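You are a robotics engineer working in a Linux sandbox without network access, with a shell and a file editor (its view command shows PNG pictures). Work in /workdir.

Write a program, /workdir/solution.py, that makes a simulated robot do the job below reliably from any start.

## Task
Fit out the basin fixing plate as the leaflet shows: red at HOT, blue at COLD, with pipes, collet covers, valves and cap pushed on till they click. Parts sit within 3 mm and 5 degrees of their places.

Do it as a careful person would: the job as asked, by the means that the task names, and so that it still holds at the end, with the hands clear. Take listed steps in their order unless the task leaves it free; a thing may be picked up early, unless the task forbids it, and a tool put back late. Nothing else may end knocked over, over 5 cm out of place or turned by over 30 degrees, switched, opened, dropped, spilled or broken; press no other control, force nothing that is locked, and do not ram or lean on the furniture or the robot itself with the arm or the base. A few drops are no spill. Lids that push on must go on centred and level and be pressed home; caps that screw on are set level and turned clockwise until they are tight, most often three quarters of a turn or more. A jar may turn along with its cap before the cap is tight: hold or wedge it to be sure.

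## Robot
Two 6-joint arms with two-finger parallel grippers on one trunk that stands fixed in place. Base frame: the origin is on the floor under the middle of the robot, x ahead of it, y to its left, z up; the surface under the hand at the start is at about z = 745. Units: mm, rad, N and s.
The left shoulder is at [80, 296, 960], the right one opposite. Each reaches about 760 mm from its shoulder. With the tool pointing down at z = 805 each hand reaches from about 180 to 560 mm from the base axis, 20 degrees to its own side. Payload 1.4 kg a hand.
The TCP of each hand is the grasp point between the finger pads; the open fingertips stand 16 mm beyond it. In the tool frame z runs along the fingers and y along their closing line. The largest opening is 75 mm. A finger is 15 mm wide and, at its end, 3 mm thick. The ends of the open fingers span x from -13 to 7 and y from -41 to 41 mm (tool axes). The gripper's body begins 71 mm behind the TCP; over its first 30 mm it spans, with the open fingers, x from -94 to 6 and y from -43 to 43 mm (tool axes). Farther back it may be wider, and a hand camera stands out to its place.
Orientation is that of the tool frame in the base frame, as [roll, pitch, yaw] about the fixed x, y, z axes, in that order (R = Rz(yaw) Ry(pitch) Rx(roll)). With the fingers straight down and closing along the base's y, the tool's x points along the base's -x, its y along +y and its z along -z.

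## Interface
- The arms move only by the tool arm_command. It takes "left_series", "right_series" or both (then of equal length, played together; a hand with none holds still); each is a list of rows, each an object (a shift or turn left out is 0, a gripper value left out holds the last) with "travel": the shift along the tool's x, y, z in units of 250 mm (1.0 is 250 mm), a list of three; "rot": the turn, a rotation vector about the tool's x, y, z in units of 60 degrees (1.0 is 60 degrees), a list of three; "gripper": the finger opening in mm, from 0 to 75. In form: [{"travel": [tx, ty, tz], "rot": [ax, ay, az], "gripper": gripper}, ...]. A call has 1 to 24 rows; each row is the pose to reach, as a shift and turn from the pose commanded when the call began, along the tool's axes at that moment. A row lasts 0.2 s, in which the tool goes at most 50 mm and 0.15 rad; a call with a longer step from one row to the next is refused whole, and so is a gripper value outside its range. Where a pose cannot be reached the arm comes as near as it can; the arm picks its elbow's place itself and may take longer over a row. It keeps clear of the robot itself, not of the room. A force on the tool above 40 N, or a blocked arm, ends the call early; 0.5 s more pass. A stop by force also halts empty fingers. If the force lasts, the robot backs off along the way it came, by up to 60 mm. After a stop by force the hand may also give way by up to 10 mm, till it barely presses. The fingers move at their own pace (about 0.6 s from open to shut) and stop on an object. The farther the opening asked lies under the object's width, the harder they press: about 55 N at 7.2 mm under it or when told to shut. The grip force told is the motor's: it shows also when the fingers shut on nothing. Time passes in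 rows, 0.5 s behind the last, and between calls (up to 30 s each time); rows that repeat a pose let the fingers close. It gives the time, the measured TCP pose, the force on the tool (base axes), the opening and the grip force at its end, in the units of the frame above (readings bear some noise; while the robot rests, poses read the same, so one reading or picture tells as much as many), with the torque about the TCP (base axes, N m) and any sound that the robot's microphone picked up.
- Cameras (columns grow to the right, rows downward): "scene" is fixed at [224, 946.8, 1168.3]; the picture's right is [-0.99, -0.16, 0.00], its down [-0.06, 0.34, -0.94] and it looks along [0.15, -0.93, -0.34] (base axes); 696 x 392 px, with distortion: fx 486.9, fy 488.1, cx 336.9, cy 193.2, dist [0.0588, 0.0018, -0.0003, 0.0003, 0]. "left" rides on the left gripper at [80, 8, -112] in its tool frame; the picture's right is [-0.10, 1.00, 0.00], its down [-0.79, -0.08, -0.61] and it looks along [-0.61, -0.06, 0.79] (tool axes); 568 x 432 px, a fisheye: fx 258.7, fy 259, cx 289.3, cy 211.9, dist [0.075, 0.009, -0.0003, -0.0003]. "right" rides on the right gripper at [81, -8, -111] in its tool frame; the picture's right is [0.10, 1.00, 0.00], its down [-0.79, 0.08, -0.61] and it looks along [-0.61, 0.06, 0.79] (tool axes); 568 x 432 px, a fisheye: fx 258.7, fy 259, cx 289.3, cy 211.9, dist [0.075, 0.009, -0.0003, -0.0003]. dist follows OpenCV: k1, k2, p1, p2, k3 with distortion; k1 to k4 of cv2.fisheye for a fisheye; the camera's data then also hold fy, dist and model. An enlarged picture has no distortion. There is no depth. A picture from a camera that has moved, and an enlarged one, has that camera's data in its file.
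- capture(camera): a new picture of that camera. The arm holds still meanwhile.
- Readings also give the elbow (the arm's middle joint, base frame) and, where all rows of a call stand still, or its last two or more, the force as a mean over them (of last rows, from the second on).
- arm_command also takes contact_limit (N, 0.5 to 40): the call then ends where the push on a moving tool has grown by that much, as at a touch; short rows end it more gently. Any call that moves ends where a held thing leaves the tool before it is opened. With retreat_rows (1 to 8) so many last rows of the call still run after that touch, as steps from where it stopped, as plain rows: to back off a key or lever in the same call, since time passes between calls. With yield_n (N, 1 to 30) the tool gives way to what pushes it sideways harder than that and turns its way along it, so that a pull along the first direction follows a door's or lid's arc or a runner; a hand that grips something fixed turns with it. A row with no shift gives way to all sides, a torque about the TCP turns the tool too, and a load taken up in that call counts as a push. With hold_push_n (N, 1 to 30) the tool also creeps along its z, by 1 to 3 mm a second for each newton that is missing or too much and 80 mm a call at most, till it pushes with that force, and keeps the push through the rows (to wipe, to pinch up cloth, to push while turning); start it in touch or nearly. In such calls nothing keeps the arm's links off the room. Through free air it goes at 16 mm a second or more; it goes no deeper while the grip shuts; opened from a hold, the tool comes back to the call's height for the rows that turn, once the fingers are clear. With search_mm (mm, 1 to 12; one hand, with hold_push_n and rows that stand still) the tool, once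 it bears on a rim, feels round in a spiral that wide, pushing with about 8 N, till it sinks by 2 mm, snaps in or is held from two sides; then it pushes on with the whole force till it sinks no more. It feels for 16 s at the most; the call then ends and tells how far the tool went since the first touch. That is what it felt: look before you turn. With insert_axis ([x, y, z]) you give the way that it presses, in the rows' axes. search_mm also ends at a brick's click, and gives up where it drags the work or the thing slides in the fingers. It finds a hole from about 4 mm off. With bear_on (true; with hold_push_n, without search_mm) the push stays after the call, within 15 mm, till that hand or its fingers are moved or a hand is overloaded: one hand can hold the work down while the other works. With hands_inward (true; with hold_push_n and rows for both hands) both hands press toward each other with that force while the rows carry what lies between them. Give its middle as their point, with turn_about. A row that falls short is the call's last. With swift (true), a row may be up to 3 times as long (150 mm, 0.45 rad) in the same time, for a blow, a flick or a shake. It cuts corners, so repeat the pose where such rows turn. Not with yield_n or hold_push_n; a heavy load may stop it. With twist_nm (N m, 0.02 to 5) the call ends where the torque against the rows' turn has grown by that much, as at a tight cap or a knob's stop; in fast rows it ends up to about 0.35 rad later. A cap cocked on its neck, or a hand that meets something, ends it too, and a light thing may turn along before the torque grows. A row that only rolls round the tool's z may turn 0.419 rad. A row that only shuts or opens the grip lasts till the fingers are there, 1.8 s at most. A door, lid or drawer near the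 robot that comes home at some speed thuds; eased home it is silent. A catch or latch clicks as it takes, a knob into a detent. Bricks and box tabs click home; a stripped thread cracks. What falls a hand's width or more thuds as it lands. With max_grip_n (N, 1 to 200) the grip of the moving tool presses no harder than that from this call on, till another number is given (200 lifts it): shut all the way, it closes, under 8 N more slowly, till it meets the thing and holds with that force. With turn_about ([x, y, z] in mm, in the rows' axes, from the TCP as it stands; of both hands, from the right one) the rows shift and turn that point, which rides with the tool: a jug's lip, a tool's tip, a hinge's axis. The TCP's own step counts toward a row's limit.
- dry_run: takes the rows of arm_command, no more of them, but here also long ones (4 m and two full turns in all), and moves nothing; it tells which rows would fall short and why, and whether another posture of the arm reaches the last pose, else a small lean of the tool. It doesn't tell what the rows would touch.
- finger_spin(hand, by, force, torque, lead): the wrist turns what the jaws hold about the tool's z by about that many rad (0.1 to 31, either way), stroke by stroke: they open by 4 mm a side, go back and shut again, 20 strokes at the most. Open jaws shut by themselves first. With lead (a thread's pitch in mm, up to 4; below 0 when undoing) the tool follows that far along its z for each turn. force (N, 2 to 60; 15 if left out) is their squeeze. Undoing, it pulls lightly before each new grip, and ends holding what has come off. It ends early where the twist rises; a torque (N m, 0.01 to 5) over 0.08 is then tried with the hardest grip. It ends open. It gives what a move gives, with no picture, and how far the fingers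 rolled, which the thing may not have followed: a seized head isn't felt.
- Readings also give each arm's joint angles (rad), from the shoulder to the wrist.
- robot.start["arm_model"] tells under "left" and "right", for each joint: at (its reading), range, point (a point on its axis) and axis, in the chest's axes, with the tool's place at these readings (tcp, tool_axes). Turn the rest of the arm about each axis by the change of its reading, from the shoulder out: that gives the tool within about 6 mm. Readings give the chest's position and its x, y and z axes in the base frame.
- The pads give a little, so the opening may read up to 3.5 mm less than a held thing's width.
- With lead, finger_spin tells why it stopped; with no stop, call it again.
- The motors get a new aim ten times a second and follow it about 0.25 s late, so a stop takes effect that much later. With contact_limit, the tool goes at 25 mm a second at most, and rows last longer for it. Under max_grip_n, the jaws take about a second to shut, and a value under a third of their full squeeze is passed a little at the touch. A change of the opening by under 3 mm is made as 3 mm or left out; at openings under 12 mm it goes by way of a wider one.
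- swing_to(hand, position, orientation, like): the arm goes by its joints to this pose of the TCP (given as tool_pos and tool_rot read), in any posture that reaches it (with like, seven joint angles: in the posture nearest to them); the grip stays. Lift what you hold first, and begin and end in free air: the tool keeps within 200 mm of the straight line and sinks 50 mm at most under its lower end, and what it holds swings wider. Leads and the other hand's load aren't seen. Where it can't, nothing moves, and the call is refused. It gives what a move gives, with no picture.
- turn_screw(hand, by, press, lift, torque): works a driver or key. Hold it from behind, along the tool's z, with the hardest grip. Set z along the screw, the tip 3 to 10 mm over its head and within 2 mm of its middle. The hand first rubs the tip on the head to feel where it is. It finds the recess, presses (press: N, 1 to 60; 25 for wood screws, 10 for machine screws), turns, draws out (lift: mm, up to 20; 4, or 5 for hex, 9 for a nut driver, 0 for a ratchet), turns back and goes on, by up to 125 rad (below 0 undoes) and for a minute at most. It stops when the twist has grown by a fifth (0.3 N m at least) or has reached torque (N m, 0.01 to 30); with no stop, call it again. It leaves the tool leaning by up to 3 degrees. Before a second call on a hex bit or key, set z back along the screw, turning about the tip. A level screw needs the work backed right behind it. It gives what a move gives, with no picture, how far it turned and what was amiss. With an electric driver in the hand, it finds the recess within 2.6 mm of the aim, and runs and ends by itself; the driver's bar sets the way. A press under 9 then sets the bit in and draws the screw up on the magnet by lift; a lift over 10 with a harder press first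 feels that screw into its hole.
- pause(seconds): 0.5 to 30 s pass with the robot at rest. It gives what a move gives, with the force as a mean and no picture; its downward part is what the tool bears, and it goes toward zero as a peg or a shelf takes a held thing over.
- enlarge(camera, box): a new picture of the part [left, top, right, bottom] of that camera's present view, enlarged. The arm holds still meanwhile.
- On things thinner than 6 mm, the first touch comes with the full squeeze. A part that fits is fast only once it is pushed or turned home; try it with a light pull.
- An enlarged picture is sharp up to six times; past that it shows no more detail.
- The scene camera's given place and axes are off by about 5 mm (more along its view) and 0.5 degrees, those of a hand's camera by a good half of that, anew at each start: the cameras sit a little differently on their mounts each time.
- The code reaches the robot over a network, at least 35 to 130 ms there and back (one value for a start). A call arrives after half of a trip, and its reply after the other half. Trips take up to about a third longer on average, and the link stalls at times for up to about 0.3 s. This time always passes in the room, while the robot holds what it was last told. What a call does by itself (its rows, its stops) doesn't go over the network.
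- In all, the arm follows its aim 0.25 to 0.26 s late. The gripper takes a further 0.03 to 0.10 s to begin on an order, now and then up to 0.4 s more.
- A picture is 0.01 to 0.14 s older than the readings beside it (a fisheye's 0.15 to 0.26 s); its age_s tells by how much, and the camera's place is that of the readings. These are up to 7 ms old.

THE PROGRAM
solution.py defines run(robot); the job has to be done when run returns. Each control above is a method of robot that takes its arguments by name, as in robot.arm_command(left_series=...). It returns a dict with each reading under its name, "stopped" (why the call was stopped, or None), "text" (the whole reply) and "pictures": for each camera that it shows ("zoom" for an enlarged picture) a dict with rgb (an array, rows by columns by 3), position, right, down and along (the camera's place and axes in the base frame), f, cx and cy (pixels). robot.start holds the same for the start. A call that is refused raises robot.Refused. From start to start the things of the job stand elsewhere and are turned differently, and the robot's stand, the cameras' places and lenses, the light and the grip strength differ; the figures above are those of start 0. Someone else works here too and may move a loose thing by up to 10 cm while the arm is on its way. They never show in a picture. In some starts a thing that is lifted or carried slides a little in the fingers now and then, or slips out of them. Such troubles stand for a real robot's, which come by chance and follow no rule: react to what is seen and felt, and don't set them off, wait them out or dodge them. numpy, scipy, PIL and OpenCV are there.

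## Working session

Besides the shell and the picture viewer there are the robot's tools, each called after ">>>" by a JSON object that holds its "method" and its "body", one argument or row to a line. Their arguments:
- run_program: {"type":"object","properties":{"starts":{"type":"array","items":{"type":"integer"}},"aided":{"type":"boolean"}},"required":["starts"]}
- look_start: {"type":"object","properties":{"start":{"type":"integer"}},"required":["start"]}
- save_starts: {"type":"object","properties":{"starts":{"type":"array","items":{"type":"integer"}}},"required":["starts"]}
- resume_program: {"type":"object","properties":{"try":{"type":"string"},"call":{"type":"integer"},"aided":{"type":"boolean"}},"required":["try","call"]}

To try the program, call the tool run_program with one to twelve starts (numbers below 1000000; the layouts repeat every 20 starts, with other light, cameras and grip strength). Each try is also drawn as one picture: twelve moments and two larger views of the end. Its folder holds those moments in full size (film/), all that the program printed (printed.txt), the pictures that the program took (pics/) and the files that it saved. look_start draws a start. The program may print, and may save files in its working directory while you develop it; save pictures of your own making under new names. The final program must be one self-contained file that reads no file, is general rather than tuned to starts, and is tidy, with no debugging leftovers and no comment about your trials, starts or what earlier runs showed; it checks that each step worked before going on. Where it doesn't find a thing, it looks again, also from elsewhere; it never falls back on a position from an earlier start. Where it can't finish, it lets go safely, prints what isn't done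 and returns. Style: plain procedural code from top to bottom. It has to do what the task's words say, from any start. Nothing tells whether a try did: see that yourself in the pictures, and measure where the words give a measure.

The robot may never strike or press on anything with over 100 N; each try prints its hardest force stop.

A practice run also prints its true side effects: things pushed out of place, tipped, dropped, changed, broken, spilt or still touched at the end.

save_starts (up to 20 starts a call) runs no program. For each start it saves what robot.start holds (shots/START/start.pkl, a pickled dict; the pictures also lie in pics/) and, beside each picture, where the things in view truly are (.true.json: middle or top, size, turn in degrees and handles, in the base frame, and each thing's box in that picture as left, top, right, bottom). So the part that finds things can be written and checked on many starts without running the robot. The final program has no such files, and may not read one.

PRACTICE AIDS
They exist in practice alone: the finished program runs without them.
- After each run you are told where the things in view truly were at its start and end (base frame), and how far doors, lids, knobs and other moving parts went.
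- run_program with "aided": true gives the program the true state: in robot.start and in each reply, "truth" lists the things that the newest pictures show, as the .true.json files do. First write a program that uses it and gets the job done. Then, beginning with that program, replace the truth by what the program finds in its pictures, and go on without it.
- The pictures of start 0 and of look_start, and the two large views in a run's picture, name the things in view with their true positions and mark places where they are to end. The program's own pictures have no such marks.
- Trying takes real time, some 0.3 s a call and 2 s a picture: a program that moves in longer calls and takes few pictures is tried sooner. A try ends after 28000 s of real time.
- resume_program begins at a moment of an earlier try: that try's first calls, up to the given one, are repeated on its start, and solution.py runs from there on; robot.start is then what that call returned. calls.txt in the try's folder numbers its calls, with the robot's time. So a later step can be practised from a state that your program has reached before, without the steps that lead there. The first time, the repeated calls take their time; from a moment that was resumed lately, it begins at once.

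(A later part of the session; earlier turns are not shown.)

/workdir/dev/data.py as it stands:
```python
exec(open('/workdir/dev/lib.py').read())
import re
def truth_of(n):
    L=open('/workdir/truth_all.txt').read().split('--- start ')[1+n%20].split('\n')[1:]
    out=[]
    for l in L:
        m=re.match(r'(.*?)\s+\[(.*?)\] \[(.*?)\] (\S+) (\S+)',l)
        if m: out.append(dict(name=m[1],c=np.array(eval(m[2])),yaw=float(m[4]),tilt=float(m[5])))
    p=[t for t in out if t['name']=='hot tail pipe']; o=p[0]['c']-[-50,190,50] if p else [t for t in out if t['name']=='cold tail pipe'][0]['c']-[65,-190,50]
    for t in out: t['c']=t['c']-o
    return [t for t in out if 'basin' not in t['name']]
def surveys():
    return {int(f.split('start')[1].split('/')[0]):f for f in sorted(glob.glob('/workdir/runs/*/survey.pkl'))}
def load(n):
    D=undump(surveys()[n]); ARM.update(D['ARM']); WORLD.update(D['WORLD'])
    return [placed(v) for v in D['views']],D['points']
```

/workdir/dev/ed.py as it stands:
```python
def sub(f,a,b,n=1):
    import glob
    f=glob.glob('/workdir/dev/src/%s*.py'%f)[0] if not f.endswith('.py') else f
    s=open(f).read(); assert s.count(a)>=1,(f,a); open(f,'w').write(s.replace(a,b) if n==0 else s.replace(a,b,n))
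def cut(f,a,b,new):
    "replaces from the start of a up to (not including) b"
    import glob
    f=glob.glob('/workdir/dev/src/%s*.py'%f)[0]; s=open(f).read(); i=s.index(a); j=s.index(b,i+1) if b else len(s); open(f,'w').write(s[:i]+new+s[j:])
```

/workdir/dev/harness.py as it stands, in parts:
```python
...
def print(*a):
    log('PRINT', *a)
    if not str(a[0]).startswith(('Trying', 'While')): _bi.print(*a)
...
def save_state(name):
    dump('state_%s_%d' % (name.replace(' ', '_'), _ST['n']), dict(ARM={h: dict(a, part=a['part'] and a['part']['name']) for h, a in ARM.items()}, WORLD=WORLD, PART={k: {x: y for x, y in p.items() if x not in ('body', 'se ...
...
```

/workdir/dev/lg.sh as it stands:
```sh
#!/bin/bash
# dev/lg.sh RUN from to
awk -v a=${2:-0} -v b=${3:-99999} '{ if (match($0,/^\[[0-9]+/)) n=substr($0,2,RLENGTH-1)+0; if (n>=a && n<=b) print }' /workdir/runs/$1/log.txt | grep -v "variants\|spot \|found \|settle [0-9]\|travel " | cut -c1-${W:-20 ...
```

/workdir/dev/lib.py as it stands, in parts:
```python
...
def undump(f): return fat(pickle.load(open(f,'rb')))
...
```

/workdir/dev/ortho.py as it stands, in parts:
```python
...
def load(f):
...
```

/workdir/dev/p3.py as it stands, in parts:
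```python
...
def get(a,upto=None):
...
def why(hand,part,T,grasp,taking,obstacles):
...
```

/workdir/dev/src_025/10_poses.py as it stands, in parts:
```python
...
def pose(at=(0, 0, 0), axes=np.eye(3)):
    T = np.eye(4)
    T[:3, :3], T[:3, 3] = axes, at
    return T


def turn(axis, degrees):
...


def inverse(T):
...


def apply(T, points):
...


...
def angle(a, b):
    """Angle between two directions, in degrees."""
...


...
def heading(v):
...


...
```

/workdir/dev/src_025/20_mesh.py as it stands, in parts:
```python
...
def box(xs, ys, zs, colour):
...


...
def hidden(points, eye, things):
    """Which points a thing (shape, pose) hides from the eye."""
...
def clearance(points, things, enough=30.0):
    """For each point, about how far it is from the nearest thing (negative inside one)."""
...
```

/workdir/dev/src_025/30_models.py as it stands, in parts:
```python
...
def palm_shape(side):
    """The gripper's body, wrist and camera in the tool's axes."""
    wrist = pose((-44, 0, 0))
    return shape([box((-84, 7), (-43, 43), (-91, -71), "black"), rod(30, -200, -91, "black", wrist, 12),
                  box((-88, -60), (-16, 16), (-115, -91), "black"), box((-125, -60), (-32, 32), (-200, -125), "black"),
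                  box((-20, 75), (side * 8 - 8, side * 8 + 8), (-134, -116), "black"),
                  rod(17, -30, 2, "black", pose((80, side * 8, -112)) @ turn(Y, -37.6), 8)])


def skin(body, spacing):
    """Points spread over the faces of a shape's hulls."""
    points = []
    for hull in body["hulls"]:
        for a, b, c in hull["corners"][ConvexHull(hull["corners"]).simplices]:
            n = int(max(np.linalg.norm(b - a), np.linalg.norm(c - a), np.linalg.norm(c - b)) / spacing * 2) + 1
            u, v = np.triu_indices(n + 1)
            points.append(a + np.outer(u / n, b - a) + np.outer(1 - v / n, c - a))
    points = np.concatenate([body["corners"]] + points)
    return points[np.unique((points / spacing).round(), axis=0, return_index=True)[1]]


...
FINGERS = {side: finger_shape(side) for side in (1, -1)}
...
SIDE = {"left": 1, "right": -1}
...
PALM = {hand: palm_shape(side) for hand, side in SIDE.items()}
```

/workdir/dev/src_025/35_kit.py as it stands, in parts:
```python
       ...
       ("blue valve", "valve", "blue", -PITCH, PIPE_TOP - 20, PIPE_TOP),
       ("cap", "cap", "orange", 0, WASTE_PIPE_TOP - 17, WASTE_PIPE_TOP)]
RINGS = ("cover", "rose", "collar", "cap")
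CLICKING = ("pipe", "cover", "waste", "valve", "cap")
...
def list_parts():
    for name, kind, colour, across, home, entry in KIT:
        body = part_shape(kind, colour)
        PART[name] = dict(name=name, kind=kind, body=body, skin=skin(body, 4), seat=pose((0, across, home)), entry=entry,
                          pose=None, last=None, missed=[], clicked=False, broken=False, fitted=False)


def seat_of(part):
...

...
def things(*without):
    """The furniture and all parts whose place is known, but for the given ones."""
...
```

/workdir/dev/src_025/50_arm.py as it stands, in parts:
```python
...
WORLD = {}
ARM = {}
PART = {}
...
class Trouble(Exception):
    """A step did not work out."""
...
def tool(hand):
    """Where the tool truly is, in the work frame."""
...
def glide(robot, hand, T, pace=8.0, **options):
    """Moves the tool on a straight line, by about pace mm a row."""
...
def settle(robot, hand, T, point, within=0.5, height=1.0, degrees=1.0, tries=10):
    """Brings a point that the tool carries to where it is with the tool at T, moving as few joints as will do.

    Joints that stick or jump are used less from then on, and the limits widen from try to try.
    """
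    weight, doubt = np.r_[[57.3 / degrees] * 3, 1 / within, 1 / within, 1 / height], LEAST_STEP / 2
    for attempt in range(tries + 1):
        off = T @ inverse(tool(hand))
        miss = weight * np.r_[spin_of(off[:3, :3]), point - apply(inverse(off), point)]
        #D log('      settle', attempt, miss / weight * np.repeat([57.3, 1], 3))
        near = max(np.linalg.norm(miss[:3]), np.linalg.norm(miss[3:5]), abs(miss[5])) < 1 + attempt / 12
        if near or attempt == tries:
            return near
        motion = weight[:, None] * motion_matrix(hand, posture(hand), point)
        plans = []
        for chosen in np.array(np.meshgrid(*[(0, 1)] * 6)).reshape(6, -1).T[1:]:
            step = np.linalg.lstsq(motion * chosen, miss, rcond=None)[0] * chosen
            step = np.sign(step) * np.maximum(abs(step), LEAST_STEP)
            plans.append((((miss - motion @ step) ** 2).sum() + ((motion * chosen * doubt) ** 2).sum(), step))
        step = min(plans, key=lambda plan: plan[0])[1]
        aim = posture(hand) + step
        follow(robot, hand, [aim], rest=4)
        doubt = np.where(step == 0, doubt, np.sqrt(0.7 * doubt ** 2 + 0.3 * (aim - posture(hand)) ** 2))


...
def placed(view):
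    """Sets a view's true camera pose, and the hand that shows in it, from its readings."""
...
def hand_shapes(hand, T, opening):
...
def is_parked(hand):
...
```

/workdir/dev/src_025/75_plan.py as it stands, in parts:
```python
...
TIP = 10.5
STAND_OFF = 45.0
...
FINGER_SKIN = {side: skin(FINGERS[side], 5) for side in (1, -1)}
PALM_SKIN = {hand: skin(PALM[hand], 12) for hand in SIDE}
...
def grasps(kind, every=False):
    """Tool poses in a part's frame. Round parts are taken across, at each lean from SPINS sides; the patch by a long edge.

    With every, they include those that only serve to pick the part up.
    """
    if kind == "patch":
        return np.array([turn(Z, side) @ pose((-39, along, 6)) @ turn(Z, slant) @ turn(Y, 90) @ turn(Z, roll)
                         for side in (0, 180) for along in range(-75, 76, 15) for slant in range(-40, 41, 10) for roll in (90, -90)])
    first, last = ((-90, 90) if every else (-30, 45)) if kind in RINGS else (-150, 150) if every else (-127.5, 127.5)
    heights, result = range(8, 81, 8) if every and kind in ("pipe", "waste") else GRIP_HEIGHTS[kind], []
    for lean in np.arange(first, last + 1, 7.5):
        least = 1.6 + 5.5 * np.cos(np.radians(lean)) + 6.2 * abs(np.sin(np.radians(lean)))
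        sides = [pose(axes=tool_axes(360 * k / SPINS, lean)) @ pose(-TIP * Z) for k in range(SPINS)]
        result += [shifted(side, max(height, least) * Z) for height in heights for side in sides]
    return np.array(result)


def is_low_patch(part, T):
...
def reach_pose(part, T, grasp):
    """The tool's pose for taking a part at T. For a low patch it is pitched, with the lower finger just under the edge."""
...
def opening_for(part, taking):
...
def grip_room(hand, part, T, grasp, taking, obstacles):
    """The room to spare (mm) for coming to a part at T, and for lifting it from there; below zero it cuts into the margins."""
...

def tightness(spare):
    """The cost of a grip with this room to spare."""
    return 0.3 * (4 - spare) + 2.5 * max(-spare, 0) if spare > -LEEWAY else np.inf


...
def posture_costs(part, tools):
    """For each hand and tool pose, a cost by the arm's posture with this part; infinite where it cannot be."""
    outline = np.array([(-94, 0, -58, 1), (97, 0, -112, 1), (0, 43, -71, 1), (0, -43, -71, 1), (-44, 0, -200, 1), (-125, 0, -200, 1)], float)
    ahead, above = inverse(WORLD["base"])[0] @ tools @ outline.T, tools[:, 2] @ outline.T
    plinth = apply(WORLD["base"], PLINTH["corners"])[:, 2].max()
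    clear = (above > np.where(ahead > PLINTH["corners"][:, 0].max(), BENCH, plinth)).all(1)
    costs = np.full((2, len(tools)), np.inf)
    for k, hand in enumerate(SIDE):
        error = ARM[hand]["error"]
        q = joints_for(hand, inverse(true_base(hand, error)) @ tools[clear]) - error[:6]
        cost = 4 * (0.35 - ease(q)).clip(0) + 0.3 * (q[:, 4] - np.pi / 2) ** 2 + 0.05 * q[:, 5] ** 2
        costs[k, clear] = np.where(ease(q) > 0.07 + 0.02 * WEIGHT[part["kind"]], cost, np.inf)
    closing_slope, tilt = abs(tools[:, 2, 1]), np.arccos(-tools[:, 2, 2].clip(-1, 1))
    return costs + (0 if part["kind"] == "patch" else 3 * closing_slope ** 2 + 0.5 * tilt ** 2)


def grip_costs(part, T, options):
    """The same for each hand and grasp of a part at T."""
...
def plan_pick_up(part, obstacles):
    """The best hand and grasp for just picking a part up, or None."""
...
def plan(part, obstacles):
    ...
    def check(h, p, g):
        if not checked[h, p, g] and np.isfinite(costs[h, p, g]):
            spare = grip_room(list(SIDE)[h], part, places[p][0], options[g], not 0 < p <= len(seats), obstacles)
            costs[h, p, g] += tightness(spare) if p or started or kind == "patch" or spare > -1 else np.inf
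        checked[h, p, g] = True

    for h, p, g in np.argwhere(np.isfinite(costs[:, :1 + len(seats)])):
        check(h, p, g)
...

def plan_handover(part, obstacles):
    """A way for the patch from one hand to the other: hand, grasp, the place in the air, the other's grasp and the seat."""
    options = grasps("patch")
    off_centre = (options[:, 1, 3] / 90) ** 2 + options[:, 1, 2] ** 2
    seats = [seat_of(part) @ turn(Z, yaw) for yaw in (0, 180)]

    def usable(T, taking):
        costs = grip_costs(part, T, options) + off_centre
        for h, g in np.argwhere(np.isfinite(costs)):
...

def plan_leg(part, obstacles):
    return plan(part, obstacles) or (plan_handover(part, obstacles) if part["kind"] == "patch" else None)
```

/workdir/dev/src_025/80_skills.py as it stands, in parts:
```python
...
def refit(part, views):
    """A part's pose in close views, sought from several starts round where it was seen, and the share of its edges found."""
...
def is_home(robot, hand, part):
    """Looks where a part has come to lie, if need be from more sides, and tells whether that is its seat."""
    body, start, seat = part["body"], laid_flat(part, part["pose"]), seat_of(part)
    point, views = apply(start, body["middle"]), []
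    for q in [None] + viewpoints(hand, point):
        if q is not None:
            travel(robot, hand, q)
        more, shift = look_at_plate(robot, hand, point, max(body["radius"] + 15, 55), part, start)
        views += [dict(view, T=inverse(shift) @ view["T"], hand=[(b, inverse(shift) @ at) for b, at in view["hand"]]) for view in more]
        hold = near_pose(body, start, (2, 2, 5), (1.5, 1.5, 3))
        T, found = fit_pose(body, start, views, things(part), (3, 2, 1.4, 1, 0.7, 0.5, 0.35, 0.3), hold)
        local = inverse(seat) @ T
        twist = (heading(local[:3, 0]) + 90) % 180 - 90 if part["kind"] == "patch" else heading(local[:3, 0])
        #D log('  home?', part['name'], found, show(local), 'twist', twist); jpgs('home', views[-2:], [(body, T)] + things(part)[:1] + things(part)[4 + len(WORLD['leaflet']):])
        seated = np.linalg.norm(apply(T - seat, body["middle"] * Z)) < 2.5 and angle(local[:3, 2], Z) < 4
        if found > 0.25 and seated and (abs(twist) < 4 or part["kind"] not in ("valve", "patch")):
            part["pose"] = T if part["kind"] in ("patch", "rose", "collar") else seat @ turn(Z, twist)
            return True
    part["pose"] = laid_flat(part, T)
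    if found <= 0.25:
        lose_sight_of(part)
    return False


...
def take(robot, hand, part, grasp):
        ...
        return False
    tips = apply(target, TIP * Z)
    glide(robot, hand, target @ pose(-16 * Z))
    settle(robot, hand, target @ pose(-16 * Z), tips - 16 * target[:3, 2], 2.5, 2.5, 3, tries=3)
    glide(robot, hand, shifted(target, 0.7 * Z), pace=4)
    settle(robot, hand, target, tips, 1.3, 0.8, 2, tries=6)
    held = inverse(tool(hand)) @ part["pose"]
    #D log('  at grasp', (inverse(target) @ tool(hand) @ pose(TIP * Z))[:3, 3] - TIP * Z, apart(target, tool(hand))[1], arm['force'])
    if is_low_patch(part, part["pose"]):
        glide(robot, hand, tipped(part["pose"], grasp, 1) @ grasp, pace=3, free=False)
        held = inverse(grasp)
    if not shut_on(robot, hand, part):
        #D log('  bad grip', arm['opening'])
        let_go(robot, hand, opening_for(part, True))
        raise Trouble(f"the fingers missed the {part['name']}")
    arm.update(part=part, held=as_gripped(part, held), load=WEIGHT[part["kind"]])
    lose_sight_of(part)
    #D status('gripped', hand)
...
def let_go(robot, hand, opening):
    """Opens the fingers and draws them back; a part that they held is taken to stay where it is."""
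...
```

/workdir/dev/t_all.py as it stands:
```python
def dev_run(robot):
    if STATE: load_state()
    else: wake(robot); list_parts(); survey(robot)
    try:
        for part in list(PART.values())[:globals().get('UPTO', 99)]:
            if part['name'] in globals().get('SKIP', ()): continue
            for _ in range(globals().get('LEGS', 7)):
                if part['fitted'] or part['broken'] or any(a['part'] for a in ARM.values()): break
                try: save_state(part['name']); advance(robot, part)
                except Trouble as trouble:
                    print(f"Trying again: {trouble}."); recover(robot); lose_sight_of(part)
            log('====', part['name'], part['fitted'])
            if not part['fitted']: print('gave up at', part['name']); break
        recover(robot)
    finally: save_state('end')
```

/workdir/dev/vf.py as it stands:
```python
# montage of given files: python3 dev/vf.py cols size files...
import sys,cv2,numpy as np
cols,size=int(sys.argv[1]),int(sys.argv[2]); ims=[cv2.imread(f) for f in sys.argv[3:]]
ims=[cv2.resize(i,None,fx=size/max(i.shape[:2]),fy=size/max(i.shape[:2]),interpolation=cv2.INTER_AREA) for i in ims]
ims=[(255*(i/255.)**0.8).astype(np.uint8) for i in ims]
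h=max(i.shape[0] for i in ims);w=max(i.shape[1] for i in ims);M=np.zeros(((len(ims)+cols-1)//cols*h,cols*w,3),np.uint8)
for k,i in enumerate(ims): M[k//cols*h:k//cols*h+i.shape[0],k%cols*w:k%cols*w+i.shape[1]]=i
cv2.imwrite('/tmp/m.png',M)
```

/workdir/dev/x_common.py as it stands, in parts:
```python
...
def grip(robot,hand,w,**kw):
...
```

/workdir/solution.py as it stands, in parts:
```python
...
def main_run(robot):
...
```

```bash
cd /workdir && cat > /tmp/e2.py <<'EOF'
exec(open('/workdir/dev/ed.py').read())
sub('35','WASTE_PIPE_TOP - 17','WASTE_PIPE_TOP - 16')
sub('35','missed=[], clicked','missed=[], mishaps=[], clicked')
sub('30','''    """Points spread over the faces of a shape's hulls."""''','''    """Points spread over the faces of a shape's hulls, and more closely along its edges."""''')
sub('30','''    points = np.concatenate([body["corners"]] + points)
    return points[np.unique((points / spacing).round(), axis=0, return_index=True)[1]]
''','''    edges = thinned(np.vstack([body["corners"], body["points"][body["sharp"]]]), 0.6 * spacing)
    return np.unique(np.vstack([edges, thinned(np.vstack([edges] + points), spacing)]), axis=0)
''')
sub('30','''def skin(body, spacing):''','''def thinned(points, spacing):
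    return points[np.unique((points / spacing).round(), axis=0, return_index=True)[1]]


def skin(body, spacing):''')
sub('30','box((-84, 7), (-43, 43), (-91, -71), "black")','box((-84, 7.5), (-43, 43), (-91, -70), "black")')
sub('50','''            plans.append((((miss - motion @ step) ** 2).sum() + ((motion * chosen * doubt) ** 2).sum(), step))
''','''            left = miss - motion @ step
            askew = max(np.linalg.norm(left[:3]) - 1, 0)
            plans.append((left @ left + 30 * askew ** 2 + ((motion * chosen * doubt) ** 2).sum(), step))
''')
sub('75','''    closing_slope, tilt =''','''    for at in part["mishaps"]:
        costs += 2 * ((tools[:, :3, 2] @ at[:3, 2] > 0.96) & (np.linalg.norm(tools[:, :3, 3] - at[:3, 3], axis=1) < 70))
    closing_slope, tilt =''')
sub('75','''"""For each hand and tool pose, a cost by the arm's posture with this part; infinite where it cannot be."""''','''"""For each hand and tool pose, a cost by the arm's posture and by mishaps there with this part; infinite where it cannot be."""''')
sub('75','''            costs[h, p, g] += tightness(spare) if p or started or kind == "patch" or spare > -1 else np.inf
''','''            costs[h, p, g] += tightness(spare) if p or started or kind == "patch" or spare > -1 else np.inf
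            if not p and np.isfinite(costs[h, p, g]):
                costs[h, p, g] += 5 * out_of_sight(list(SIDE)[h], part, options[g], obstacles) ** 2
''')
sub('75','''def tightness(spare):''','''def out_of_sight(hand, part, grasp, obstacles):
    """The share of a part that other things hide from the hand's camera as it comes for this grip."""
    camera = reach_pose(part, part["pose"], grasp) @ pose(-STAND_OFF * Z) @ ARM[hand]["mount"]
    return hidden(apply(part["pose"], part["skin"][::7]), camera[:3, 3], obstacles).mean()


def tightness(spare):''')
sub('80','''            part["pose"] = T if part["kind"] in ("patch", "rose", "collar") else seat @ turn(Z, twist)
''','''            part["pose"] = seat @ pose((0, 0, 0) if part["kind"] in CLICKING else (*local[:2, 3], 0)) @ turn(Z, twist)
''')
sub('80','''    if is_low_patch(part, part["pose"]):
        glide(robot, hand, tipped''','''    if np.linalg.norm(apply(tool(hand), TIP * Z) - tips) > 4.5:
        let_go(robot, hand, opening_for(part, True))
        raise Trouble(f"the fingers do not get round the {part['name']}")
    if is_low_patch(part, part["pose"]):
        glide(robot, hand, tipped''')
sub('90','''            print(f"Trying again: {trouble}.")
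''','''            print(f"Trying again: {trouble}.")
            part["mishaps"] += [tool(hand) for hand in SIDE if not is_parked(hand)]
''')
open('/workdir/dev/t_all.py','w').write('''def dev_run(robot):
    try: main_run(robot)
    finally: save_state('end')
''')
EOF
python3 /tmp/e2.py; cat > /tmp/q.py <<'EOF'
import sys; sys.argv=sys.argv[:1]
exec(open('/workdir/dev/p3.py').read())
import time
_bi.print(len(PALM_SKIN['left']),len(FINGER_SKIN[1]))
get('runs/025_start88/state_search_373.pkl'); part=PART['collar']; part['pose']=pose((17,-358,0))
_bi.print({k:len(p['skin']) for k,p in PART.items()})
log=_bi.print
t=time.time(); plan_leg(part,things(part)); _bi.print(time.time()-t)
EOF
python3 /tmp/q.py; cat dev/p9.py
```

```text
899 834
{'red pipe': 490, 'blue pipe': 490, 'red collet cover': 226, 'blue collet cover': 226, 'waste pipe': 894, 'patch': 3554, 'hot rose': 470, 'cold rose': 470, 'collar': 599, 'red valve': 828, 'blue valve': 828, 'cap': 434}
plan collar 6.973795 [('right', 45, 'seat')] spots 24 rounds 0
3.2114932537078857
# plan every saved leg-start state of a run: python3 dev/p9.py RUN pattern
import sys; a=sys.argv[1:]; sys.argv=sys.argv[:1]
exec(open('/workdir/dev/p3.py').read())
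import glob,time
log=lambda *a:_bi.print(*[round(float(x),2) if isinstance(x,float) else x for x in a],end='')
for f in sorted(glob.glob('/workdir/runs/%s_start*/state_%s_[0-9]*.pkl'%(a[0],a[1])))[::int(a[2]) if a[2:] else 1]:
    get(f[9:]); name=f.split('state_')[1].rsplit('_',1)[0].replace('_',' ')
    if name not in PART or PART[name]['pose'] is None: continue
    p=PART[name]; _bi.print(f[18:].replace('/state',''),end=' '); t=time.time(); r=plan_leg(p,things(p)) or plan_pick_up(p,things(p)); _bi.print(' %.1fs'%(time.time()-t),flush=True)
```

```bash
cd /workdir && cat >> /tmp/q.py <<'EOF'
h,g,goal=plan_leg(part,things(part)); at=part['pose']@g; _bi.print(heading(at[:3,2]),out_of_sight(h,part,g,things(part)),grip_room(h,part,part['pose'],g,True,things(part)))
v=PART['blue valve']; _bi.print(clearance(apply(v['pose'],skin(v['body'],2)),hand_shapes(h,at,75)).min())
exec(open('/workdir/dev/src_025/30_models.py').read()); _bi.print(len(skin(PALM['left'],12)),len(skin(FINGERS[1],5)))
EOF
python3 /tmp/q.py | tail -3; (timeout 570 python3 dev/p9.py '02[45]' 'waste_pipe' 2 > /tmp/a.txt 2>&1 & timeout 570 python3 dev/p9.py 025 '*_valve' 2 > /tmp/b.txt 2>&1; wait); cut -c1-170 /tmp/a.txt /tmp/b.txt | sed 's/plan [a-z ]*//; s/spots.*rounds/r/'
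```

```text
90.0 0.09302325581395349 2.8861510983801963e-05
3.687323046655071
638 655
start56_waste_pipe_161.pkl 13.117333 [('right', 98, ([-115, -302, 16], 90)), ('right', 45, 'seat')] r 42 18.0s
start57_waste_pipe_193.pkl 5.364313 [('right', 38, 'seat')] r 0 10.8s
start59_waste_pipe_241.pkl 12.158831 [('right', -38, ([-308, -299, -12], 0)), ('left', 30, 'seat')] r 1 8.5s
start60_waste_pipe_171.pkl 13.227098 [('right', 120, ([-110, -303, 16], 90)), ('right', 45, 'seat')] r 6 13.7s
start61_waste_pipe_179.pkl 5.435102 [('right', 38, 'seat')] r 0 21.1s
start63_waste_pipe_185.pkl 9.47781 [('right', 60, ([-247, 179, -12], 0)), ('right', 30, 'seat')] r 3 13.9s
start63_waste_pipe_226.pkl 9.333046 [('right', 68, ([-247, 179, -12], 0)), ('right', 30, 'seat')] r 7 13.5s
start63_waste_pipe_270.pkl 9.465071 [('right', 60, ([-44, -269, 0], 0)), ('right', 30, 'seat')] r 4 13.2s
start63_waste_pipe_314.pkl 9.331644 [('right', 68, ([-247, 179, -12], 0)), ('right', 30, 'seat')] r 7 13.3s
start63_waste_pipe_359.pkl 9.33652 [('right', 68, ([-247, 179, -12], 0)), ('right', 30, 'seat')] r 7 13.1s
start63_waste_pipe_404.pkl 9.338172 [('right', 68, ([-247, 179, -12], 0)), ('right', 30, 'seat')] r 7 14.1s
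start66_waste_pipe_174.pkl pick up waste pipe ('right', array([-7.4,  0. , 72.6]), array([7.1, 0. , 7.1]), np.float64(2.4359672822982095)) 41.0s
start66_waste_pipe_219.pkl 10.071538 [('left', 68, ([-232, -214, -12], 0)), ('left', 38, 'seat')] r 9 16.0s
start66_waste_pipe_273.pkl 9.93331 [('right', 60, ([-233, -54, -12], 0)), ('left', 38, 'seat')] r 2 10.2s
start66_waste_pipe_313.pkl 9.932294 [('right', 60, ([-233, -54, -12], 0)), ('left', 38, 'seat')] r 2 9.3s
start66_waste_pipe_354.pkl 9.96046 [('right', 60, ([-233, -54, -12], 0)), ('left', 38, 'seat')] r 2 9.4s
start66_waste_pipe_396.pkl 9.947647 [('right', 60, ([-233, -54, -12], 0)), ('left', 38, 'seat')] r 2 9.5s
start68_waste_pipe_190.pkl 9.867436 [('right', 68, ([-241, 79, -12], 0)), ('left', 23, 'seat')] r 12 15.0s
start68_waste_pipe_239.pkl 9.075889 [('right', 52, ([-240, -41, -12], 0)), ('left', 23, 'seat')] r 3 19.3s
start68_waste_pipe_281.pkl 9.097846 [('right', -45, ([-237, -281, -12], 0)), ('left', 23, 'seat')] r 3 17.8s
start68_waste_pipe_324.pkl 9.1199045 [('right', 52, ([-240, -41, -12], 0)), ('left', 23, 'seat')] r 3 17.8s
start68_waste_pipe_366.pkl 9.108414 [('right', 52, ([-240, -41, -12], 0)), ('left', 23, 'seat')] r 3 17.0s
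start68_waste_pipe_409.pkl 9.101595 [('right', -45, ([-237, -281, -12], 0)), ('left', 23, 'seat')] r 8 18.7s
start74_waste_pipe_167.pkl 9.327756 [('right', -38, ([-248, -255, -12], 0)), ('left', 23, 'seat')] r 9 12.6s
start62_waste_pipe_192.pkl 5.590191 [('right', 38, 'seat')] r 0 10.9s
start67_waste_pipe_182.pkl 5.8099675 [('right', 45, 'seat')] r 0 19.2s
start70_waste_pipe_184.pkl 12.962727 [('right', 98, ([-113, -271, 16], 90)), ('right', 45, 'seat')] r 7 14.9s
start71_waste_pipe_225.pkl 4.7744894 [('right', 23, 'seat')] r 0 21.5s
start73_waste_pipe_219.pkl 9.551143 [('right', 45, ([-267, 39, -12], 0)), ('left', 30, 'seat')] r 3 8.6s
start77_waste_pipe_169.pkl 5.3674836 [('right', 38, 'seat')] r 0 9.2s
start83_waste_pipe_200.pkl 8.59713 [('left', -45, 'seat')] r 0 18.5s
start84_waste_pipe_211.pkl 5.2811747 [('left', 38, 'seat')] r 0 20.1s
start86_waste_pipe_208.pkl 9.982388 [('left', 52, ([-212, -36, -12], 0)), ('left', 38, 'seat')] r 1 14.4s
start88_waste_pipe_187.pkl 9.702422 [('right', 68, ([-200, 39, -12], 0)), ('left', 23, 'seat')] r 10 15.2s
start62_blue_valve_408.pkl 8.000604 [('right', 0, ([-208, -194, -12], 0)), ('right', 38, 'seat')] r 3 4.6s
start62_red_valve_358.pkl 9.689248 [('left', -60, ([-237, 286, -12], 0)), ('left', 38, 'seat')] r 5 2.4s
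start67_blue_valve_444.pkl 7.0774975 [('right', 45, 'seat')] r 0 3.0s
start67_red_valve_384.pkl 7.951214 [('right', 52, ([-245, -31, -12], 0)), ('left', 30, 'seat')] r 5 3.2s
start67_red_valve_408.pkl 4.1370134 [('left', 30, 'seat')] r 0 6.9s
start69_blue_valve_450.pkl 4.9379253 [('right', 30, 'seat')] r 0 4.4s
start69_red_valve_383.pkl 4.6750793 [('left', 30, 'seat')] r 0 5.5s
start70_red_valve_388.pkl pick up red valve None 3.1s
start70_red_valve_416.pkl 8.082857 [('left', -38, ([-208, 427, -12], 0)), ('left', 30, 'seat')] r 3 3.1s
start71_blue_valve_464.pkl 9.347489 [('right', 68, ([-49, -403, 0], 0)), ('right', 23, 'seat')] r 3 2.5s
start71_red_valve_414.pkl 8.279533 [('left', 60, ([-37, 298, 0], 0)), ('left', 30, 'seat')] r 1 2.8s
start72_blue_valve_436.pkl 8.718657 [('right', -38, 'seat')] r 0 3.8s
start72_red_valve_402.pkl 4.4417458 [('left', 30, 'seat')] r 0 5.3s
start73_blue_valve_496.pkl 5.132449 [('left', 45, 'seat')] r 0 4.2s
start73_red_valve_449.pkl 4.515421 [('left', 30, 'seat')] r 0 7.5s
start77_red_valve_367.pkl 4.6788235 [('left', 38, 'seat')] r 0 5.2s
start83_blue_valve_440.pkl 6.4525924 [('right', 45, 'seat')] r 0 2.8s
start83_red_valve_368.pkl 8.235198 [('left', 60, ([-26, 291, 0], 0)), ('left', 30, 'seat')] r 1 2.2s
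start84_blue_valve_443.pkl 4.84601 [('right', 38, 'seat')] r 0 3.3s
start84_red_valve_417.pkl 4.699143 [('left', 38, 'seat')] r 0 4.6s
start86_blue_valve_459.pkl 5.0581055 [('right', 38, 'seat')] r 0 4.3s
start86_red_valve_409.pkl 4.7634373 [('left', 38, 'seat')] r 0 3.3s
start88_red_valve_496.pkl 7.8443537 [('left', 68, ([-44, 321, 0], 0)), ('left', 23, 'seat')] r 1 3.6s
```

```bash
cd /workdir && W=210 dev/lg.sh 025_start70 388 436 | grep -v "anchor\|lifted"; grep "red valve" runs/025_start70/log.txt | grep "spot\|found" | cut -c1-200; echo; W=210 dev/lg.sh 025_start86 168 226 | grep -v "anchor\|lifted" | tail -18
```

```text
[388 902s]   home? collar 0.67 [-0.5  1.3  0.9 -0.5 -0. ] twist -60.18
[388 902s] ==== collar True
[388 902s] pick up red valve ('left', array([ -0. , -10.4,  52.6]), array([0. , 9.9, 1.3]), np.float64(-1.520808738532299))
[393 918s]   confirm red valve 0.59 0.76 [-123.1  302.4   29.3  -52.4    2.2] moved [ 2.7 20.1]
[400 934s] plan red valve 14.28 [('left', -97, ([-64, 408, 13], 85)), ('left', -38, ([-208, 427, -12], 0)), ('left', 30, 'seat')] spots 627 rounds 95
[402 946s]   confirm red valve 0.6 0.77 [-123.2  302.3   29.5  -52.4    2.2] moved [3.  3.7]
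[405 954s]   at grasp [ 0.2 -0.8 -0. ] 0.16 [-2.7 -1.   2.2]
[406 955s]    gripped [-123.2  301.8   29.3  -52.4    2.3] F [-1.4 -1.7  1.4] lag [ -7.5  11.9   0.9 -17.3  -2.4  -6.2] w 32.1
[410 962s]   in hand [0.66, 0.66, 0.66] shift [-1.3  0.8  0. ] turn [ 0.2 -0.4 -2.4]
[414 973s]    set down [-63.8 409.3  13.7 -49.3 -28.8] F [-2.6 -1.4  2.8] lag [ -2.   20.9   0.2 -10.7 -10.1  -2. ] w 32.1
[416 977s] plan red valve 8.02 [('left', -38, ([-208, 427, -12], 0)), ('left', 30, 'seat')] spots 627 rounds 3
[419 988s]   confirm red valve 0.56 0.8 [-59.9 405.8  12.8 -47.6 -31.2] moved [ 5.1 12.9]
[424 998s]   at grasp [-0.3 -0.   0.3] 0.34 [-0.2  0.6  0.7]
[425 999s]    gripped [-59.8 406.2  13.2 -47.4 -31.6] F [-1.6 -0.5  1.5] lag [ -3.7   3.1  -6.5 -11.6   7.1   6.2] w 33.0
[430 1010s]   in hand [0.53, 0.53, 0.53] shift [ 0.5 -1.2  0.5] turn [-1.5 -2.6 -0.9]
[432 1017s]    set down [-203.1  426.8  -11.5   -1.1    0.3] F [-3.6 -0.2  1.9] lag [  2.6  24.1 -11.4   8.1  17.1   7.3] w 33.0
[434 1021s] plan red valve 4.39 [('left', 30, 'seat')] spots 27 rounds 0
[49 108s] spot red valve [(0.33, 1.0, [-152, 306, 13], 101), (0.32, 1.0, [-152, 309, 13], 101), (0.25, 0.99, [-151, 299, 14], 99), (0.18, 0.87, [-191, -225, 2], 100), (0.18, 0.73, [-197, 297, 5], 90)]
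[49 108s]   found red valve 0.48
[400 934s] spot red valve [(0.43, 1.0, [-155, 308, 12], 107), (0.43, 1.0, [-154, 308, 13], 107), (0.21, 1.0, [-154, 300, 15], 94), (0.2, 0.77, [-198, 298, 4], 79), (0.2, 0.78, [-199, 301, 3], 82)] [0.
[400 934s]   found red valve 0.5
[400 934s] plan red valve 14.28 [('left', -97, ([-64, 408, 13], 85)), ('left', -38, ([-208, 427, -12], 0)), ('left', 30, 'seat')] spots 627 rounds 95
[416 977s] plan red valve 8.02 [('left', -38, ([-208, 427, -12], 0)), ('left', 30, 'seat')] spots 627 rounds 3
[434 1021s] plan red valve 4.39 [('left', 30, 'seat')] spots 27 rounds 0

[171 417s]    press 16 [ -4.3 -71.5  46.1   0.9   0.6] F [-0.5  0.  12.5] lag [  1.1  98.6  55.1 177.1   4.9   1.9] w 28.6
[172 419s]    eased [ -1.4 -70.1  50.2   0.1   0.2] F [-2.8 -2.3 -1.5] lag [  2.8   0.6 -12.4  14.3   2.4  -0.5] w 28.6
[176 423s]   home? blue collet cover 0.65 [ 0.1 -0.1  0.2 -0.3  0.1] twist -14.83
[176 423s] ==== blue collet cover True
[176 423s] pick up waste pipe ('right', array([-7.4,  0. , 72.6]), array([7.1, 0. , 7.1]), np.float64(2.5058886197245034))
[178 436s]   confirm waste pipe 0.67 0.97 [  33.7 -212.6   15.9   49.8  -28.4] moved [2.  6.1]
[185 449s]   at grasp [ 1.2 -0.4 -1. ] 1.94 [-9.1 -1.7  0. ]
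[186 450s]    gripped [  33.8 -212.4   15.9   49.6  -28.6] F [-3.2 -1.  -0.3] lag [-2.1  4.1 -8.2  4.2 -7.   6.6] w 30.7
[189 453s]   in hand [0.54, 0.54, 0.54] shift [-0.1 -0.5 -2.2] turn [-1.1 -0.1 -2.2]
[189 453s] lay down waste pipe [-312.8    6.6    6.1   27.7   50.1] 0.99 1.0
[193 472s]    set down [-313.6    6.4    6.    27.6   50.2] F [-1.  -1.2  3.9] lag [  1.3  18.9   4.7 -17.9   9.9   6.3] w 30.7
[208 505s] plan waste pipe 9.94 [('left', 60, ([-212, -36, -12], 0)), ('left', 38, 'seat')] spots 353 rounds 1
[210 526s]   confirm waste pipe 0.66 0.97 [-308.1    5.3    3.8   27.6   50.2] moved [1.4 4.7]
[213 533s]   at grasp [-0.1  1.   0.6] 0.35 [-2.  -0.2  2.2]
[214 534s]    gripped [-309.1    6.     3.4   27.5   50.3] F [-1.6 -0.3  1.9] lag [ -3.8   9.9  -1.4 -12.4 -18.5   8. ] w 30.5
[219 546s]   in hand [0.67, 0.67, 0.67] shift [-0.3 -1.2 -0. ] turn [-1.4  0.2  1.5]
[223 556s]    set down [-209.9  -41.   -11.2   -0.5    0.9] F [-2.2  1.1  4.3] lag [  0.7  19.   -1.8 -14.8  -7.1  -2. ] w 30.2
[225 560s] plan waste pipe 5.12 [('left', 38, 'seat')] spots 29 rounds 0
```

```bash
cd /workdir && cat > /tmp/q.py <<'EOF'
import sys; sys.argv=sys.argv[:1]
exec(open('/workdir/dev/p3.py').read())
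import time,collections
log=_bi.print
get('runs/025_start70/state_red_valve_388.pkl'); part=PART['red valve']
D=undump('/workdir/runs/025_start70/confirm_402.pkl'); part['pose']=D['pose']
for k in range(2):
    t=time.time(); plan_leg(part,things(part)); plan_pick_up(part,things(part)); _bi.print(time.time()-t)
    part['pose']=refit(part,[placed(D['views'][0])])[0]
opts=grasps('valve',True); c=grip_costs(part,part['pose'],opts); lean=np.degrees(np.arccos(-opts[:,2,2].clip(-1,1)))
_bi.print(apply(inverse(WORLD['base']),part['pose'][:3,3]))
for h,g in np.argwhere(np.isfinite(c)):
    at=part['pose']@opts[g]
    if abs(at[2,1])<.3: _bi.print(h,round(lean[g]),round(angle(at[:3,2],-Z)),round(c[h,g],1),why(list(SIDE)[h],part,part['pose'],opts[g],True,things(part)))
EOF
python3 /tmp/q.py 2>&1 | cut -c1-200 | head -50
```

```text
plan red valve 14.3389015 [('left', -97, ([-64, 408, 13], 85)), ('left', -38, ([-208, 427, -12], 0)), ('left', 30, 'seat')] spots 627 rounds 95
pick up red valve ('left', array([  2.7, -10.1,  52.6]), array([-2.6,  9.6,  1.3]), np.float64(2.071237868045518))
5.304668664932251
   variants [(293.7, 0.55), (314.0, 0.57), (315.6, 0.58)]
plan red valve 14.807307 [('left', -97, ([-64, 408, 13], 85)), ('left', -38, ([-208, 427, -12], 0)), ('left', 30, 'seat')] spots 627 rounds 95
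pick up red valve ('left', array([  2.7, -10.1,  52.6]), array([-2.6,  9.6,  1.3]), np.float64(0.6477319810307733))
5.966809988021851
   variants [(293.8, 0.55), (314.3, 0.57), (315.9, 0.58)]
[389.8 275.7 784.9]
0 150 37 0.9 ('at', 'board', -6.9)
0 150 37 0.9 ('at', 'board', -2.7)
0 142 29 0.2 ('at', 'board', -0.4)
0 142 29 0.2 ('at', 'board', -1.7)
0 135 22 0.1 ('at', 'itself', -2.7)
0 135 22 0.1 ('at', 'board', -0.9)
0 128 15 0.1 ('at', 'itself', -3.2)
0 128 15 0.1 ('at', 'board', -0.0)
0 120 9 0.1 ('at', 'itself', -0.9)
0 120 9 0.1 ('at+3', 'board', -1.3)
0 113 7 0.0 ('at', 'itself', -0.5)
0 113 7 0.1 ('at+3', 'board', -0.7)
0 105 11 0.1 ('ok',)
0 105 11 0.1 ('at+3', 'board', -0.8)
0 97 18 0.1 ('ok',)
0 97 18 0.1 ('ok',)
0 90 25 0.1 ('back30', 'plinth', -3.8)
0 90 25 0.2 ('back30', 'plinth', -1.3)
0 82 32 0.2 ('at+3', 'plinth', -1.5)
0 82 32 0.2 ('back15', 'plinth', -7.0)
0 75 39 0.7 ('at', 'plinth', -5.3)
0 75 40 0.7 ('at', 'plinth', -3.5)
0 68 47 1.3 ('at', 'plinth', -8.9)
0 68 47 1.3 ('at', 'plinth', -7.7)
```

```bash
cd /workdir && grep -h "handover plan" runs/025_start*/log.txt | cut -c1-200; n=$(grep "confirm patch" runs/025_start77/log.txt | sed 's/^\[\([0-9]*\).*/\1/'); python3 dev/vf.py 3 520 $(ls runs/025_start77/v0${n}_confirm*) $(ls runs/025_start77/v0275_home*) ; cat start0/pics/000_scene.json | head -c 600; ls start0 start0/pics shots/0 shots/0/pics 2>/dev/null; python3 -c "
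import json,glob
for f in glob.glob('/workdir/shots/0/pics/*scene.true.json'):
    d=json.load(open(f)); print([t for t in (d if isinstance(d,list) else d.get('things',d)) if 'patch' in str(t)])"
```

```text
[233 559s] handover plan 2.29 left [-39.  30.   6.] [1.  0.2 0. ] [ 39. -30.   6.] [-1.   0.2  0. ] [-35.5 -32.7 257.3  -0.9   0.2] -91.49
[270 645s] handover plan 2.16 left [-39.   0.   6.] [0.9 0.3 0. ] [ 39. -30.   6.] [-1.  0.  0.] [-93.8 -40.9 261.4  -0.9  -0. ] -89.84
[211 494s] handover plan 2.44 left [-39.  45.   6.] [1.  0.2 0. ] [39. 30.  6.] [-0.9  0.3  0. ] [-81.6 -67.  258.   -1.    0.2] -92.36
[236 615s] handover plan 2.58 left [-39.   0.   6.] [0.9 0.3 0. ] [39. 30.  6.] [-1.   0.2  0. ] [ -27.  -117.6  257.8   -1.1    0. ] -89.23
{"position": [224.0, 946.8, 1168.3], "right": [-0.9867, -0.1625, 0.0], "down": [-0.0554, 0.3365, -0.94], "along": [0.1528, -0.9275, -0.341], "f": 486.9, "cx": 336.9, "cy": 193.2, "fy": 488.1, "dist": [0.0588, 0.0018, -0.0003, 0.0003, 0], "model": "radial", "age_s": 0.083}shots/0:
pics
start.pkl

shots/0/pics:
000_left.json
000_left.png
000_left.true.json
000_right.json
000_right.png
000_right.true.json
000_scene.json
000_scene.png
000_scene.true.json

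start0:
pics

start0/pics:
000_left.json
000_left.png
000_right.json
000_right.png
000_scene.json
000_scene.png
[{'name': 'moisture board patch', 'centre': [590.0, 360.0, 779.0], 'size': [260.0, 90.0, 12.0], 'yaw': -90.0, 'tilt': 0, 'foot_top_z': [773.0, 785.0], 'box': [74, 250, 225, 360]}]
```

View /tmp/m.png

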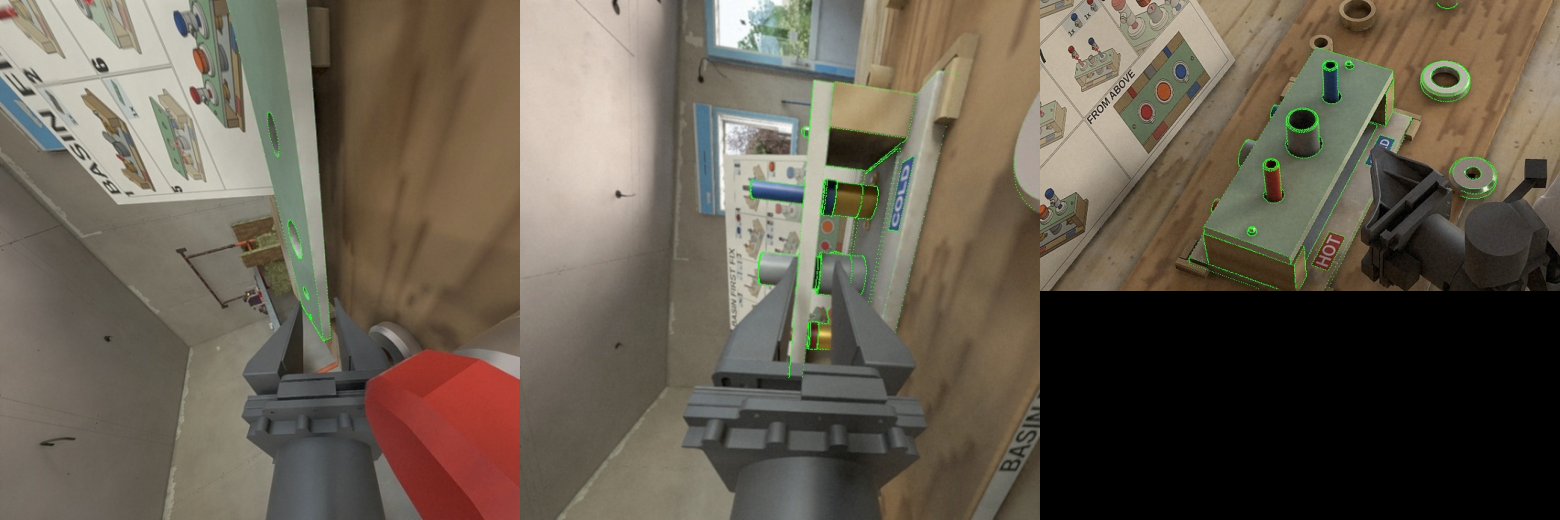

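```bash
cd /workdir && cat > /tmp/q.py <<'EOF'
import sys; sys.argv=sys.argv[:1]
exec(open('/workdir/dev/p3.py').read())
import time,collections,glob
log=_bi.print
s=open('/workdir/dev/src/75_plan.py').read(); s=s[s.index('def plan_handover'):s.index('def plan_leg')]
exec(s.replace('plan_handover','plan_same').replace('(0, 180)','(0,)'))
for f in sorted(glob.glob('/workdir/runs/025_start*/state_patch_*.pkl')):
    get(f[9:]); part=PART['patch']; _bi.print(f[14:],apply(inverse(WORLD['base']),np.zeros(3)))
    t=time.time(); r=plan_leg(part,things(part))
    if r is None or len(r)>3: plan_same(part,things(part))
    _bi.print(round(time.time()-t))
EOF
python3 /tmp/q.py 2>&1 | cut -c1-200
```

```text
025_start62/state_patch_229.pkl [575.5  10.4 749. ]
plan patch 4.5104437 [('left', 90, 'seat')] spots 3 rounds 0
8
025_start67/state_patch_214.pkl [529.1   4.4 750.1]
plan patch 5.5827274 [('left', 90, 'seat')] spots 3 rounds 0
6
025_start69/state_patch_237.pkl [530.  -38.1 752. ]
plan patch 4.508745 [('left', 90, 'seat')] spots 3 rounds 0
7
025_start70/state_patch_247.pkl [514.5 -25.7 753.2]
plan patch 5.034501 [('left', 90, 'seat')] spots 3 rounds 0
5
025_start71/state_patch_254.pkl [515.6 -37.1 752.8]
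plan patch 4.9128733 [('left', 90, 'seat')] spots 3 rounds 0
5
025_start72/state_patch_233.pkl [530.6  34.4 752.3]
handover plan 2.2890747292437275 left [-39.  30.   6.] [1.  0.2 0. ] [ 39. -30.   6.] [-1.   0.2  0. ] [-35.5 -32.7 257.3  -0.9   0.2] -91.49236263302014
18
025_start73/state_patch_270.pkl [589.6 120.4 747. ]
handover plan 2.1646813199133614 left [-39.   0.   6.] [0.9 0.3 0. ] [ 39. -30.   6.] [-1.  0.  0.] [-93.8 -40.9 261.4  -0.9  -0. ] -89.83959943938272
31
025_start77/state_patch_211.pkl [574.1  -9.  750.8]
handover plan 5.54039366912935 left [-39.  60.   6.] [ 0.9 -0.5  0. ] [39. 60.  6.] [-0.8  0.6  0. ] [-81.6 -67.  258.   -1.    0.2] -62.36813763795478
22
025_start83/state_patch_241.pkl [533.  -11.  754.9]
plan patch 5.5271597 [('left', 90, 'seat')] spots 3 rounds 0
6
025_start84/state_patch_267.pkl [587.2   8.9 754.1]
plan patch 4.4167747 [('left', 90, 'seat')] spots 3 rounds 0
11
025_start86/state_patch_256.pkl [577.2  16.  748.8]
plan patch 4.609661 [('left', 90, 'seat')] spots 3 rounds 0
11
025_start88/state_patch_236.pkl [523.7 117.5 751.9]
handover plan 2.577231223521955 left [-39.   0.   6.] [0.9 0.3 0. ] [39. 30.  6.] [-1.   0.2  0. ] [ -27.  -117.6  257.8   -1.1    0. ] -89.23278540177289
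26
```

```bash
cd /workdir && cat > /tmp/q.py <<'EOF'
import sys; sys.argv=sys.argv[:1]
exec(open('/workdir/dev/p3.py').read())
import time,collections,glob
log=_bi.print
for f in ('runs/025_start77/state_patch_211.pkl','runs/025_start72/state_patch_233.pkl'):
    get(f); part=PART['patch']; opts=grasps('patch'); c=grip_costs(part,part['pose'],opts); cs=grip_costs(part,seat_of(part),opts); _bi.print(f)
    for h,g in np.argwhere(np.isfinite(c)):
        r=grip_room('left',part,part['pose'],opts[g],True,things(part))
        if r>-4: _bi.print(h,opts[g][1,3],round(heading(opts[g][:3,2])),opts[g][2,1].round(),round(c[h,g],1),round(r,1),why('left',part,part['pose'],opts[g],True,things(part)),'seat',round(cs[h,g],1),why('left',part,seat_of(part),opts[g],False,things(part))[:2] if np.isfinite(cs[h,g]) else '')
EOF
python3 /tmp/q.py 2>&1 | cut -c1-200 | head -70
```

```text
runs/025_start77/state_patch_211.pkl
0 -15.0 -10 -1.0 0.1 -2.9 ('at', 'hot rose', -0.3) seat inf 
0 0.0 -10 -1.0 0.1 -2.0 ('at', 'hot rose', -0.9) seat inf 
0 15.0 -40 1.0 0.3 -1.2 ('at', 'hot rose', -1.2) seat inf 
0 15.0 -10 -1.0 0.1 -3.2 ('at', 'hot rose', -1.7) seat inf 
0 15.0 0 -1.0 0.1 -3.3 ('at', 'hot rose', -0.5) seat inf 
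0 30.0 -40 1.0 0.4 -0.6 ('at', 'hot rose', -0.6) seat inf 
0 30.0 -30 1.0 0.2 -2.4 ('at', 'hot rose', -1.7) seat inf 
0 30.0 0 -1.0 0.1 -3.5 ('at', 'hot rose', -0.3) seat inf 
0 30.0 10 -1.0 0.1 -1.9 ('at', 'red valve', -1.9) seat inf 
0 45.0 -40 1.0 0.5 3.3 ('ok',) seat inf 
0 45.0 -30 1.0 0.3 -0.3 ('at', 'hot rose', -0.3) seat inf 
0 45.0 10 -1.0 0.1 -2.0 ('at', 'red valve', -1.0) seat inf 
0 45.0 20 -1.0 0.2 -3.7 ('back15', 'red valve', -3.1) seat inf 
0 60.0 -40 1.0 0.6 3.3 ('ok',) seat inf 
0 60.0 -30 1.0 0.3 3.0 ('ok',) seat inf 
0 60.0 -20 1.0 0.2 -2.5 ('at', 'red valve', -2.5) seat inf 
0 60.0 -20 -1.0 0.2 -3.4 ('at', 'board', -3.4) seat inf 
0 60.0 10 -1.0 0.1 -4.0 ('at', 'board', -1.2) seat inf 
0 60.0 20 -1.0 0.2 -3.7 ('at', 'board', -1.3) seat inf 
0 60.0 30 -1.0 0.2 -2.9 ('at', 'board', -2.1) seat 1.6 ('ok',)
0 75.0 -40 1.0 0.8 -3.0 ('at', 'board', -2.2) seat inf 
runs/025_start72/state_patch_233.pkl
0 -60.0 -40 1.0 0.3 -2.2 ('at', 'board', -1.4) seat inf 
0 -60.0 0 -1.0 0.2 3.2 ('ok',) seat inf 
0 -60.0 10 -1.0 0.2 -1.6 ('at', 'plate', -0.8) seat inf 
0 -45.0 -40 1.0 0.3 3.3 ('ok',) seat inf 
0 -45.0 -30 1.0 0.3 3.0 ('ok',) seat inf 
0 -45.0 0 -1.0 0.2 -2.5 ('at', 'hot rose', -2.5) seat inf 
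0 -45.0 10 -1.0 0.3 2.3 ('ok',) seat inf 
0 -30.0 -40 1.0 0.3 3.3 ('ok',) seat inf 
0 -30.0 -30 1.0 0.2 3.0 ('ok',) seat inf 
0 -30.0 -20 1.0 0.3 -0.2 ('at+3', 'board', -0.2) seat inf 
0 -30.0 0 -1.0 0.2 -3.9 ('at', 'hot rose', -3.9) seat inf 
0 -30.0 10 -1.0 0.3 2.9 ('ok',) seat inf 
0 -15.0 -30 1.0 0.3 3.0 ('ok',) seat inf 
0 -15.0 -20 1.0 0.3 2.9 ('ok',) seat inf 
0 -15.0 10 -1.0 0.3 2.0 ('ok',) seat inf 
0 0.0 -30 1.0 0.3 -3.6 ('at', 'hot rose', -3.6) seat inf 
0 0.0 -20 1.0 0.3 2.9 ('ok',) seat inf 
0 0.0 -10 1.0 0.3 1.4 ('ok',) seat inf 
0 0.0 10 -1.0 0.3 -1.6 ('at', 'hot rose', -1.6) seat inf 
0 0.0 20 -1.0 0.3 2.9 ('ok',) seat inf 
0 15.0 -10 1.0 0.3 2.9 ('ok',) seat inf 
0 15.0 0 1.0 0.2 3.2 ('ok',) seat inf 
0 15.0 10 -1.0 0.3 -2.3 ('at', 'hot rose', -2.3) seat inf 
0 15.0 20 -1.0 0.3 -0.0 ('at', 'hot rose', -0.0) seat inf 
0 30.0 0 1.0 0.2 -1.9 ('at', 'hot rose', -1.9) seat inf 
0 30.0 10 1.0 0.1 2.8 ('ok',) seat inf 
0 30.0 10 -1.0 0.2 -3.2 ('at', 'hot rose', -3.2) seat inf 
0 30.0 20 -1.0 0.3 -1.8 ('at', 'hot rose', -1.8) seat inf 
0 30.0 30 -1.0 0.3 -1.1 ('at', 'board', -1.1) seat inf 
0 45.0 10 1.0 0.1 -4.0 ('at', 'hot rose', -4.0) seat inf 
0 45.0 10 -1.0 0.2 -3.9 ('at', 'hot rose', -3.9) seat inf 
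0 45.0 20 -1.0 0.3 -3.4 ('at', 'hot rose', -3.4) seat inf 
0 45.0 30 -1.0 0.3 -2.8 ('at', 'hot rose', -2.8) seat inf 
0 45.0 40 -1.0 0.3 -1.6 ('at', 'hot rose', -1.4) seat inf 
```

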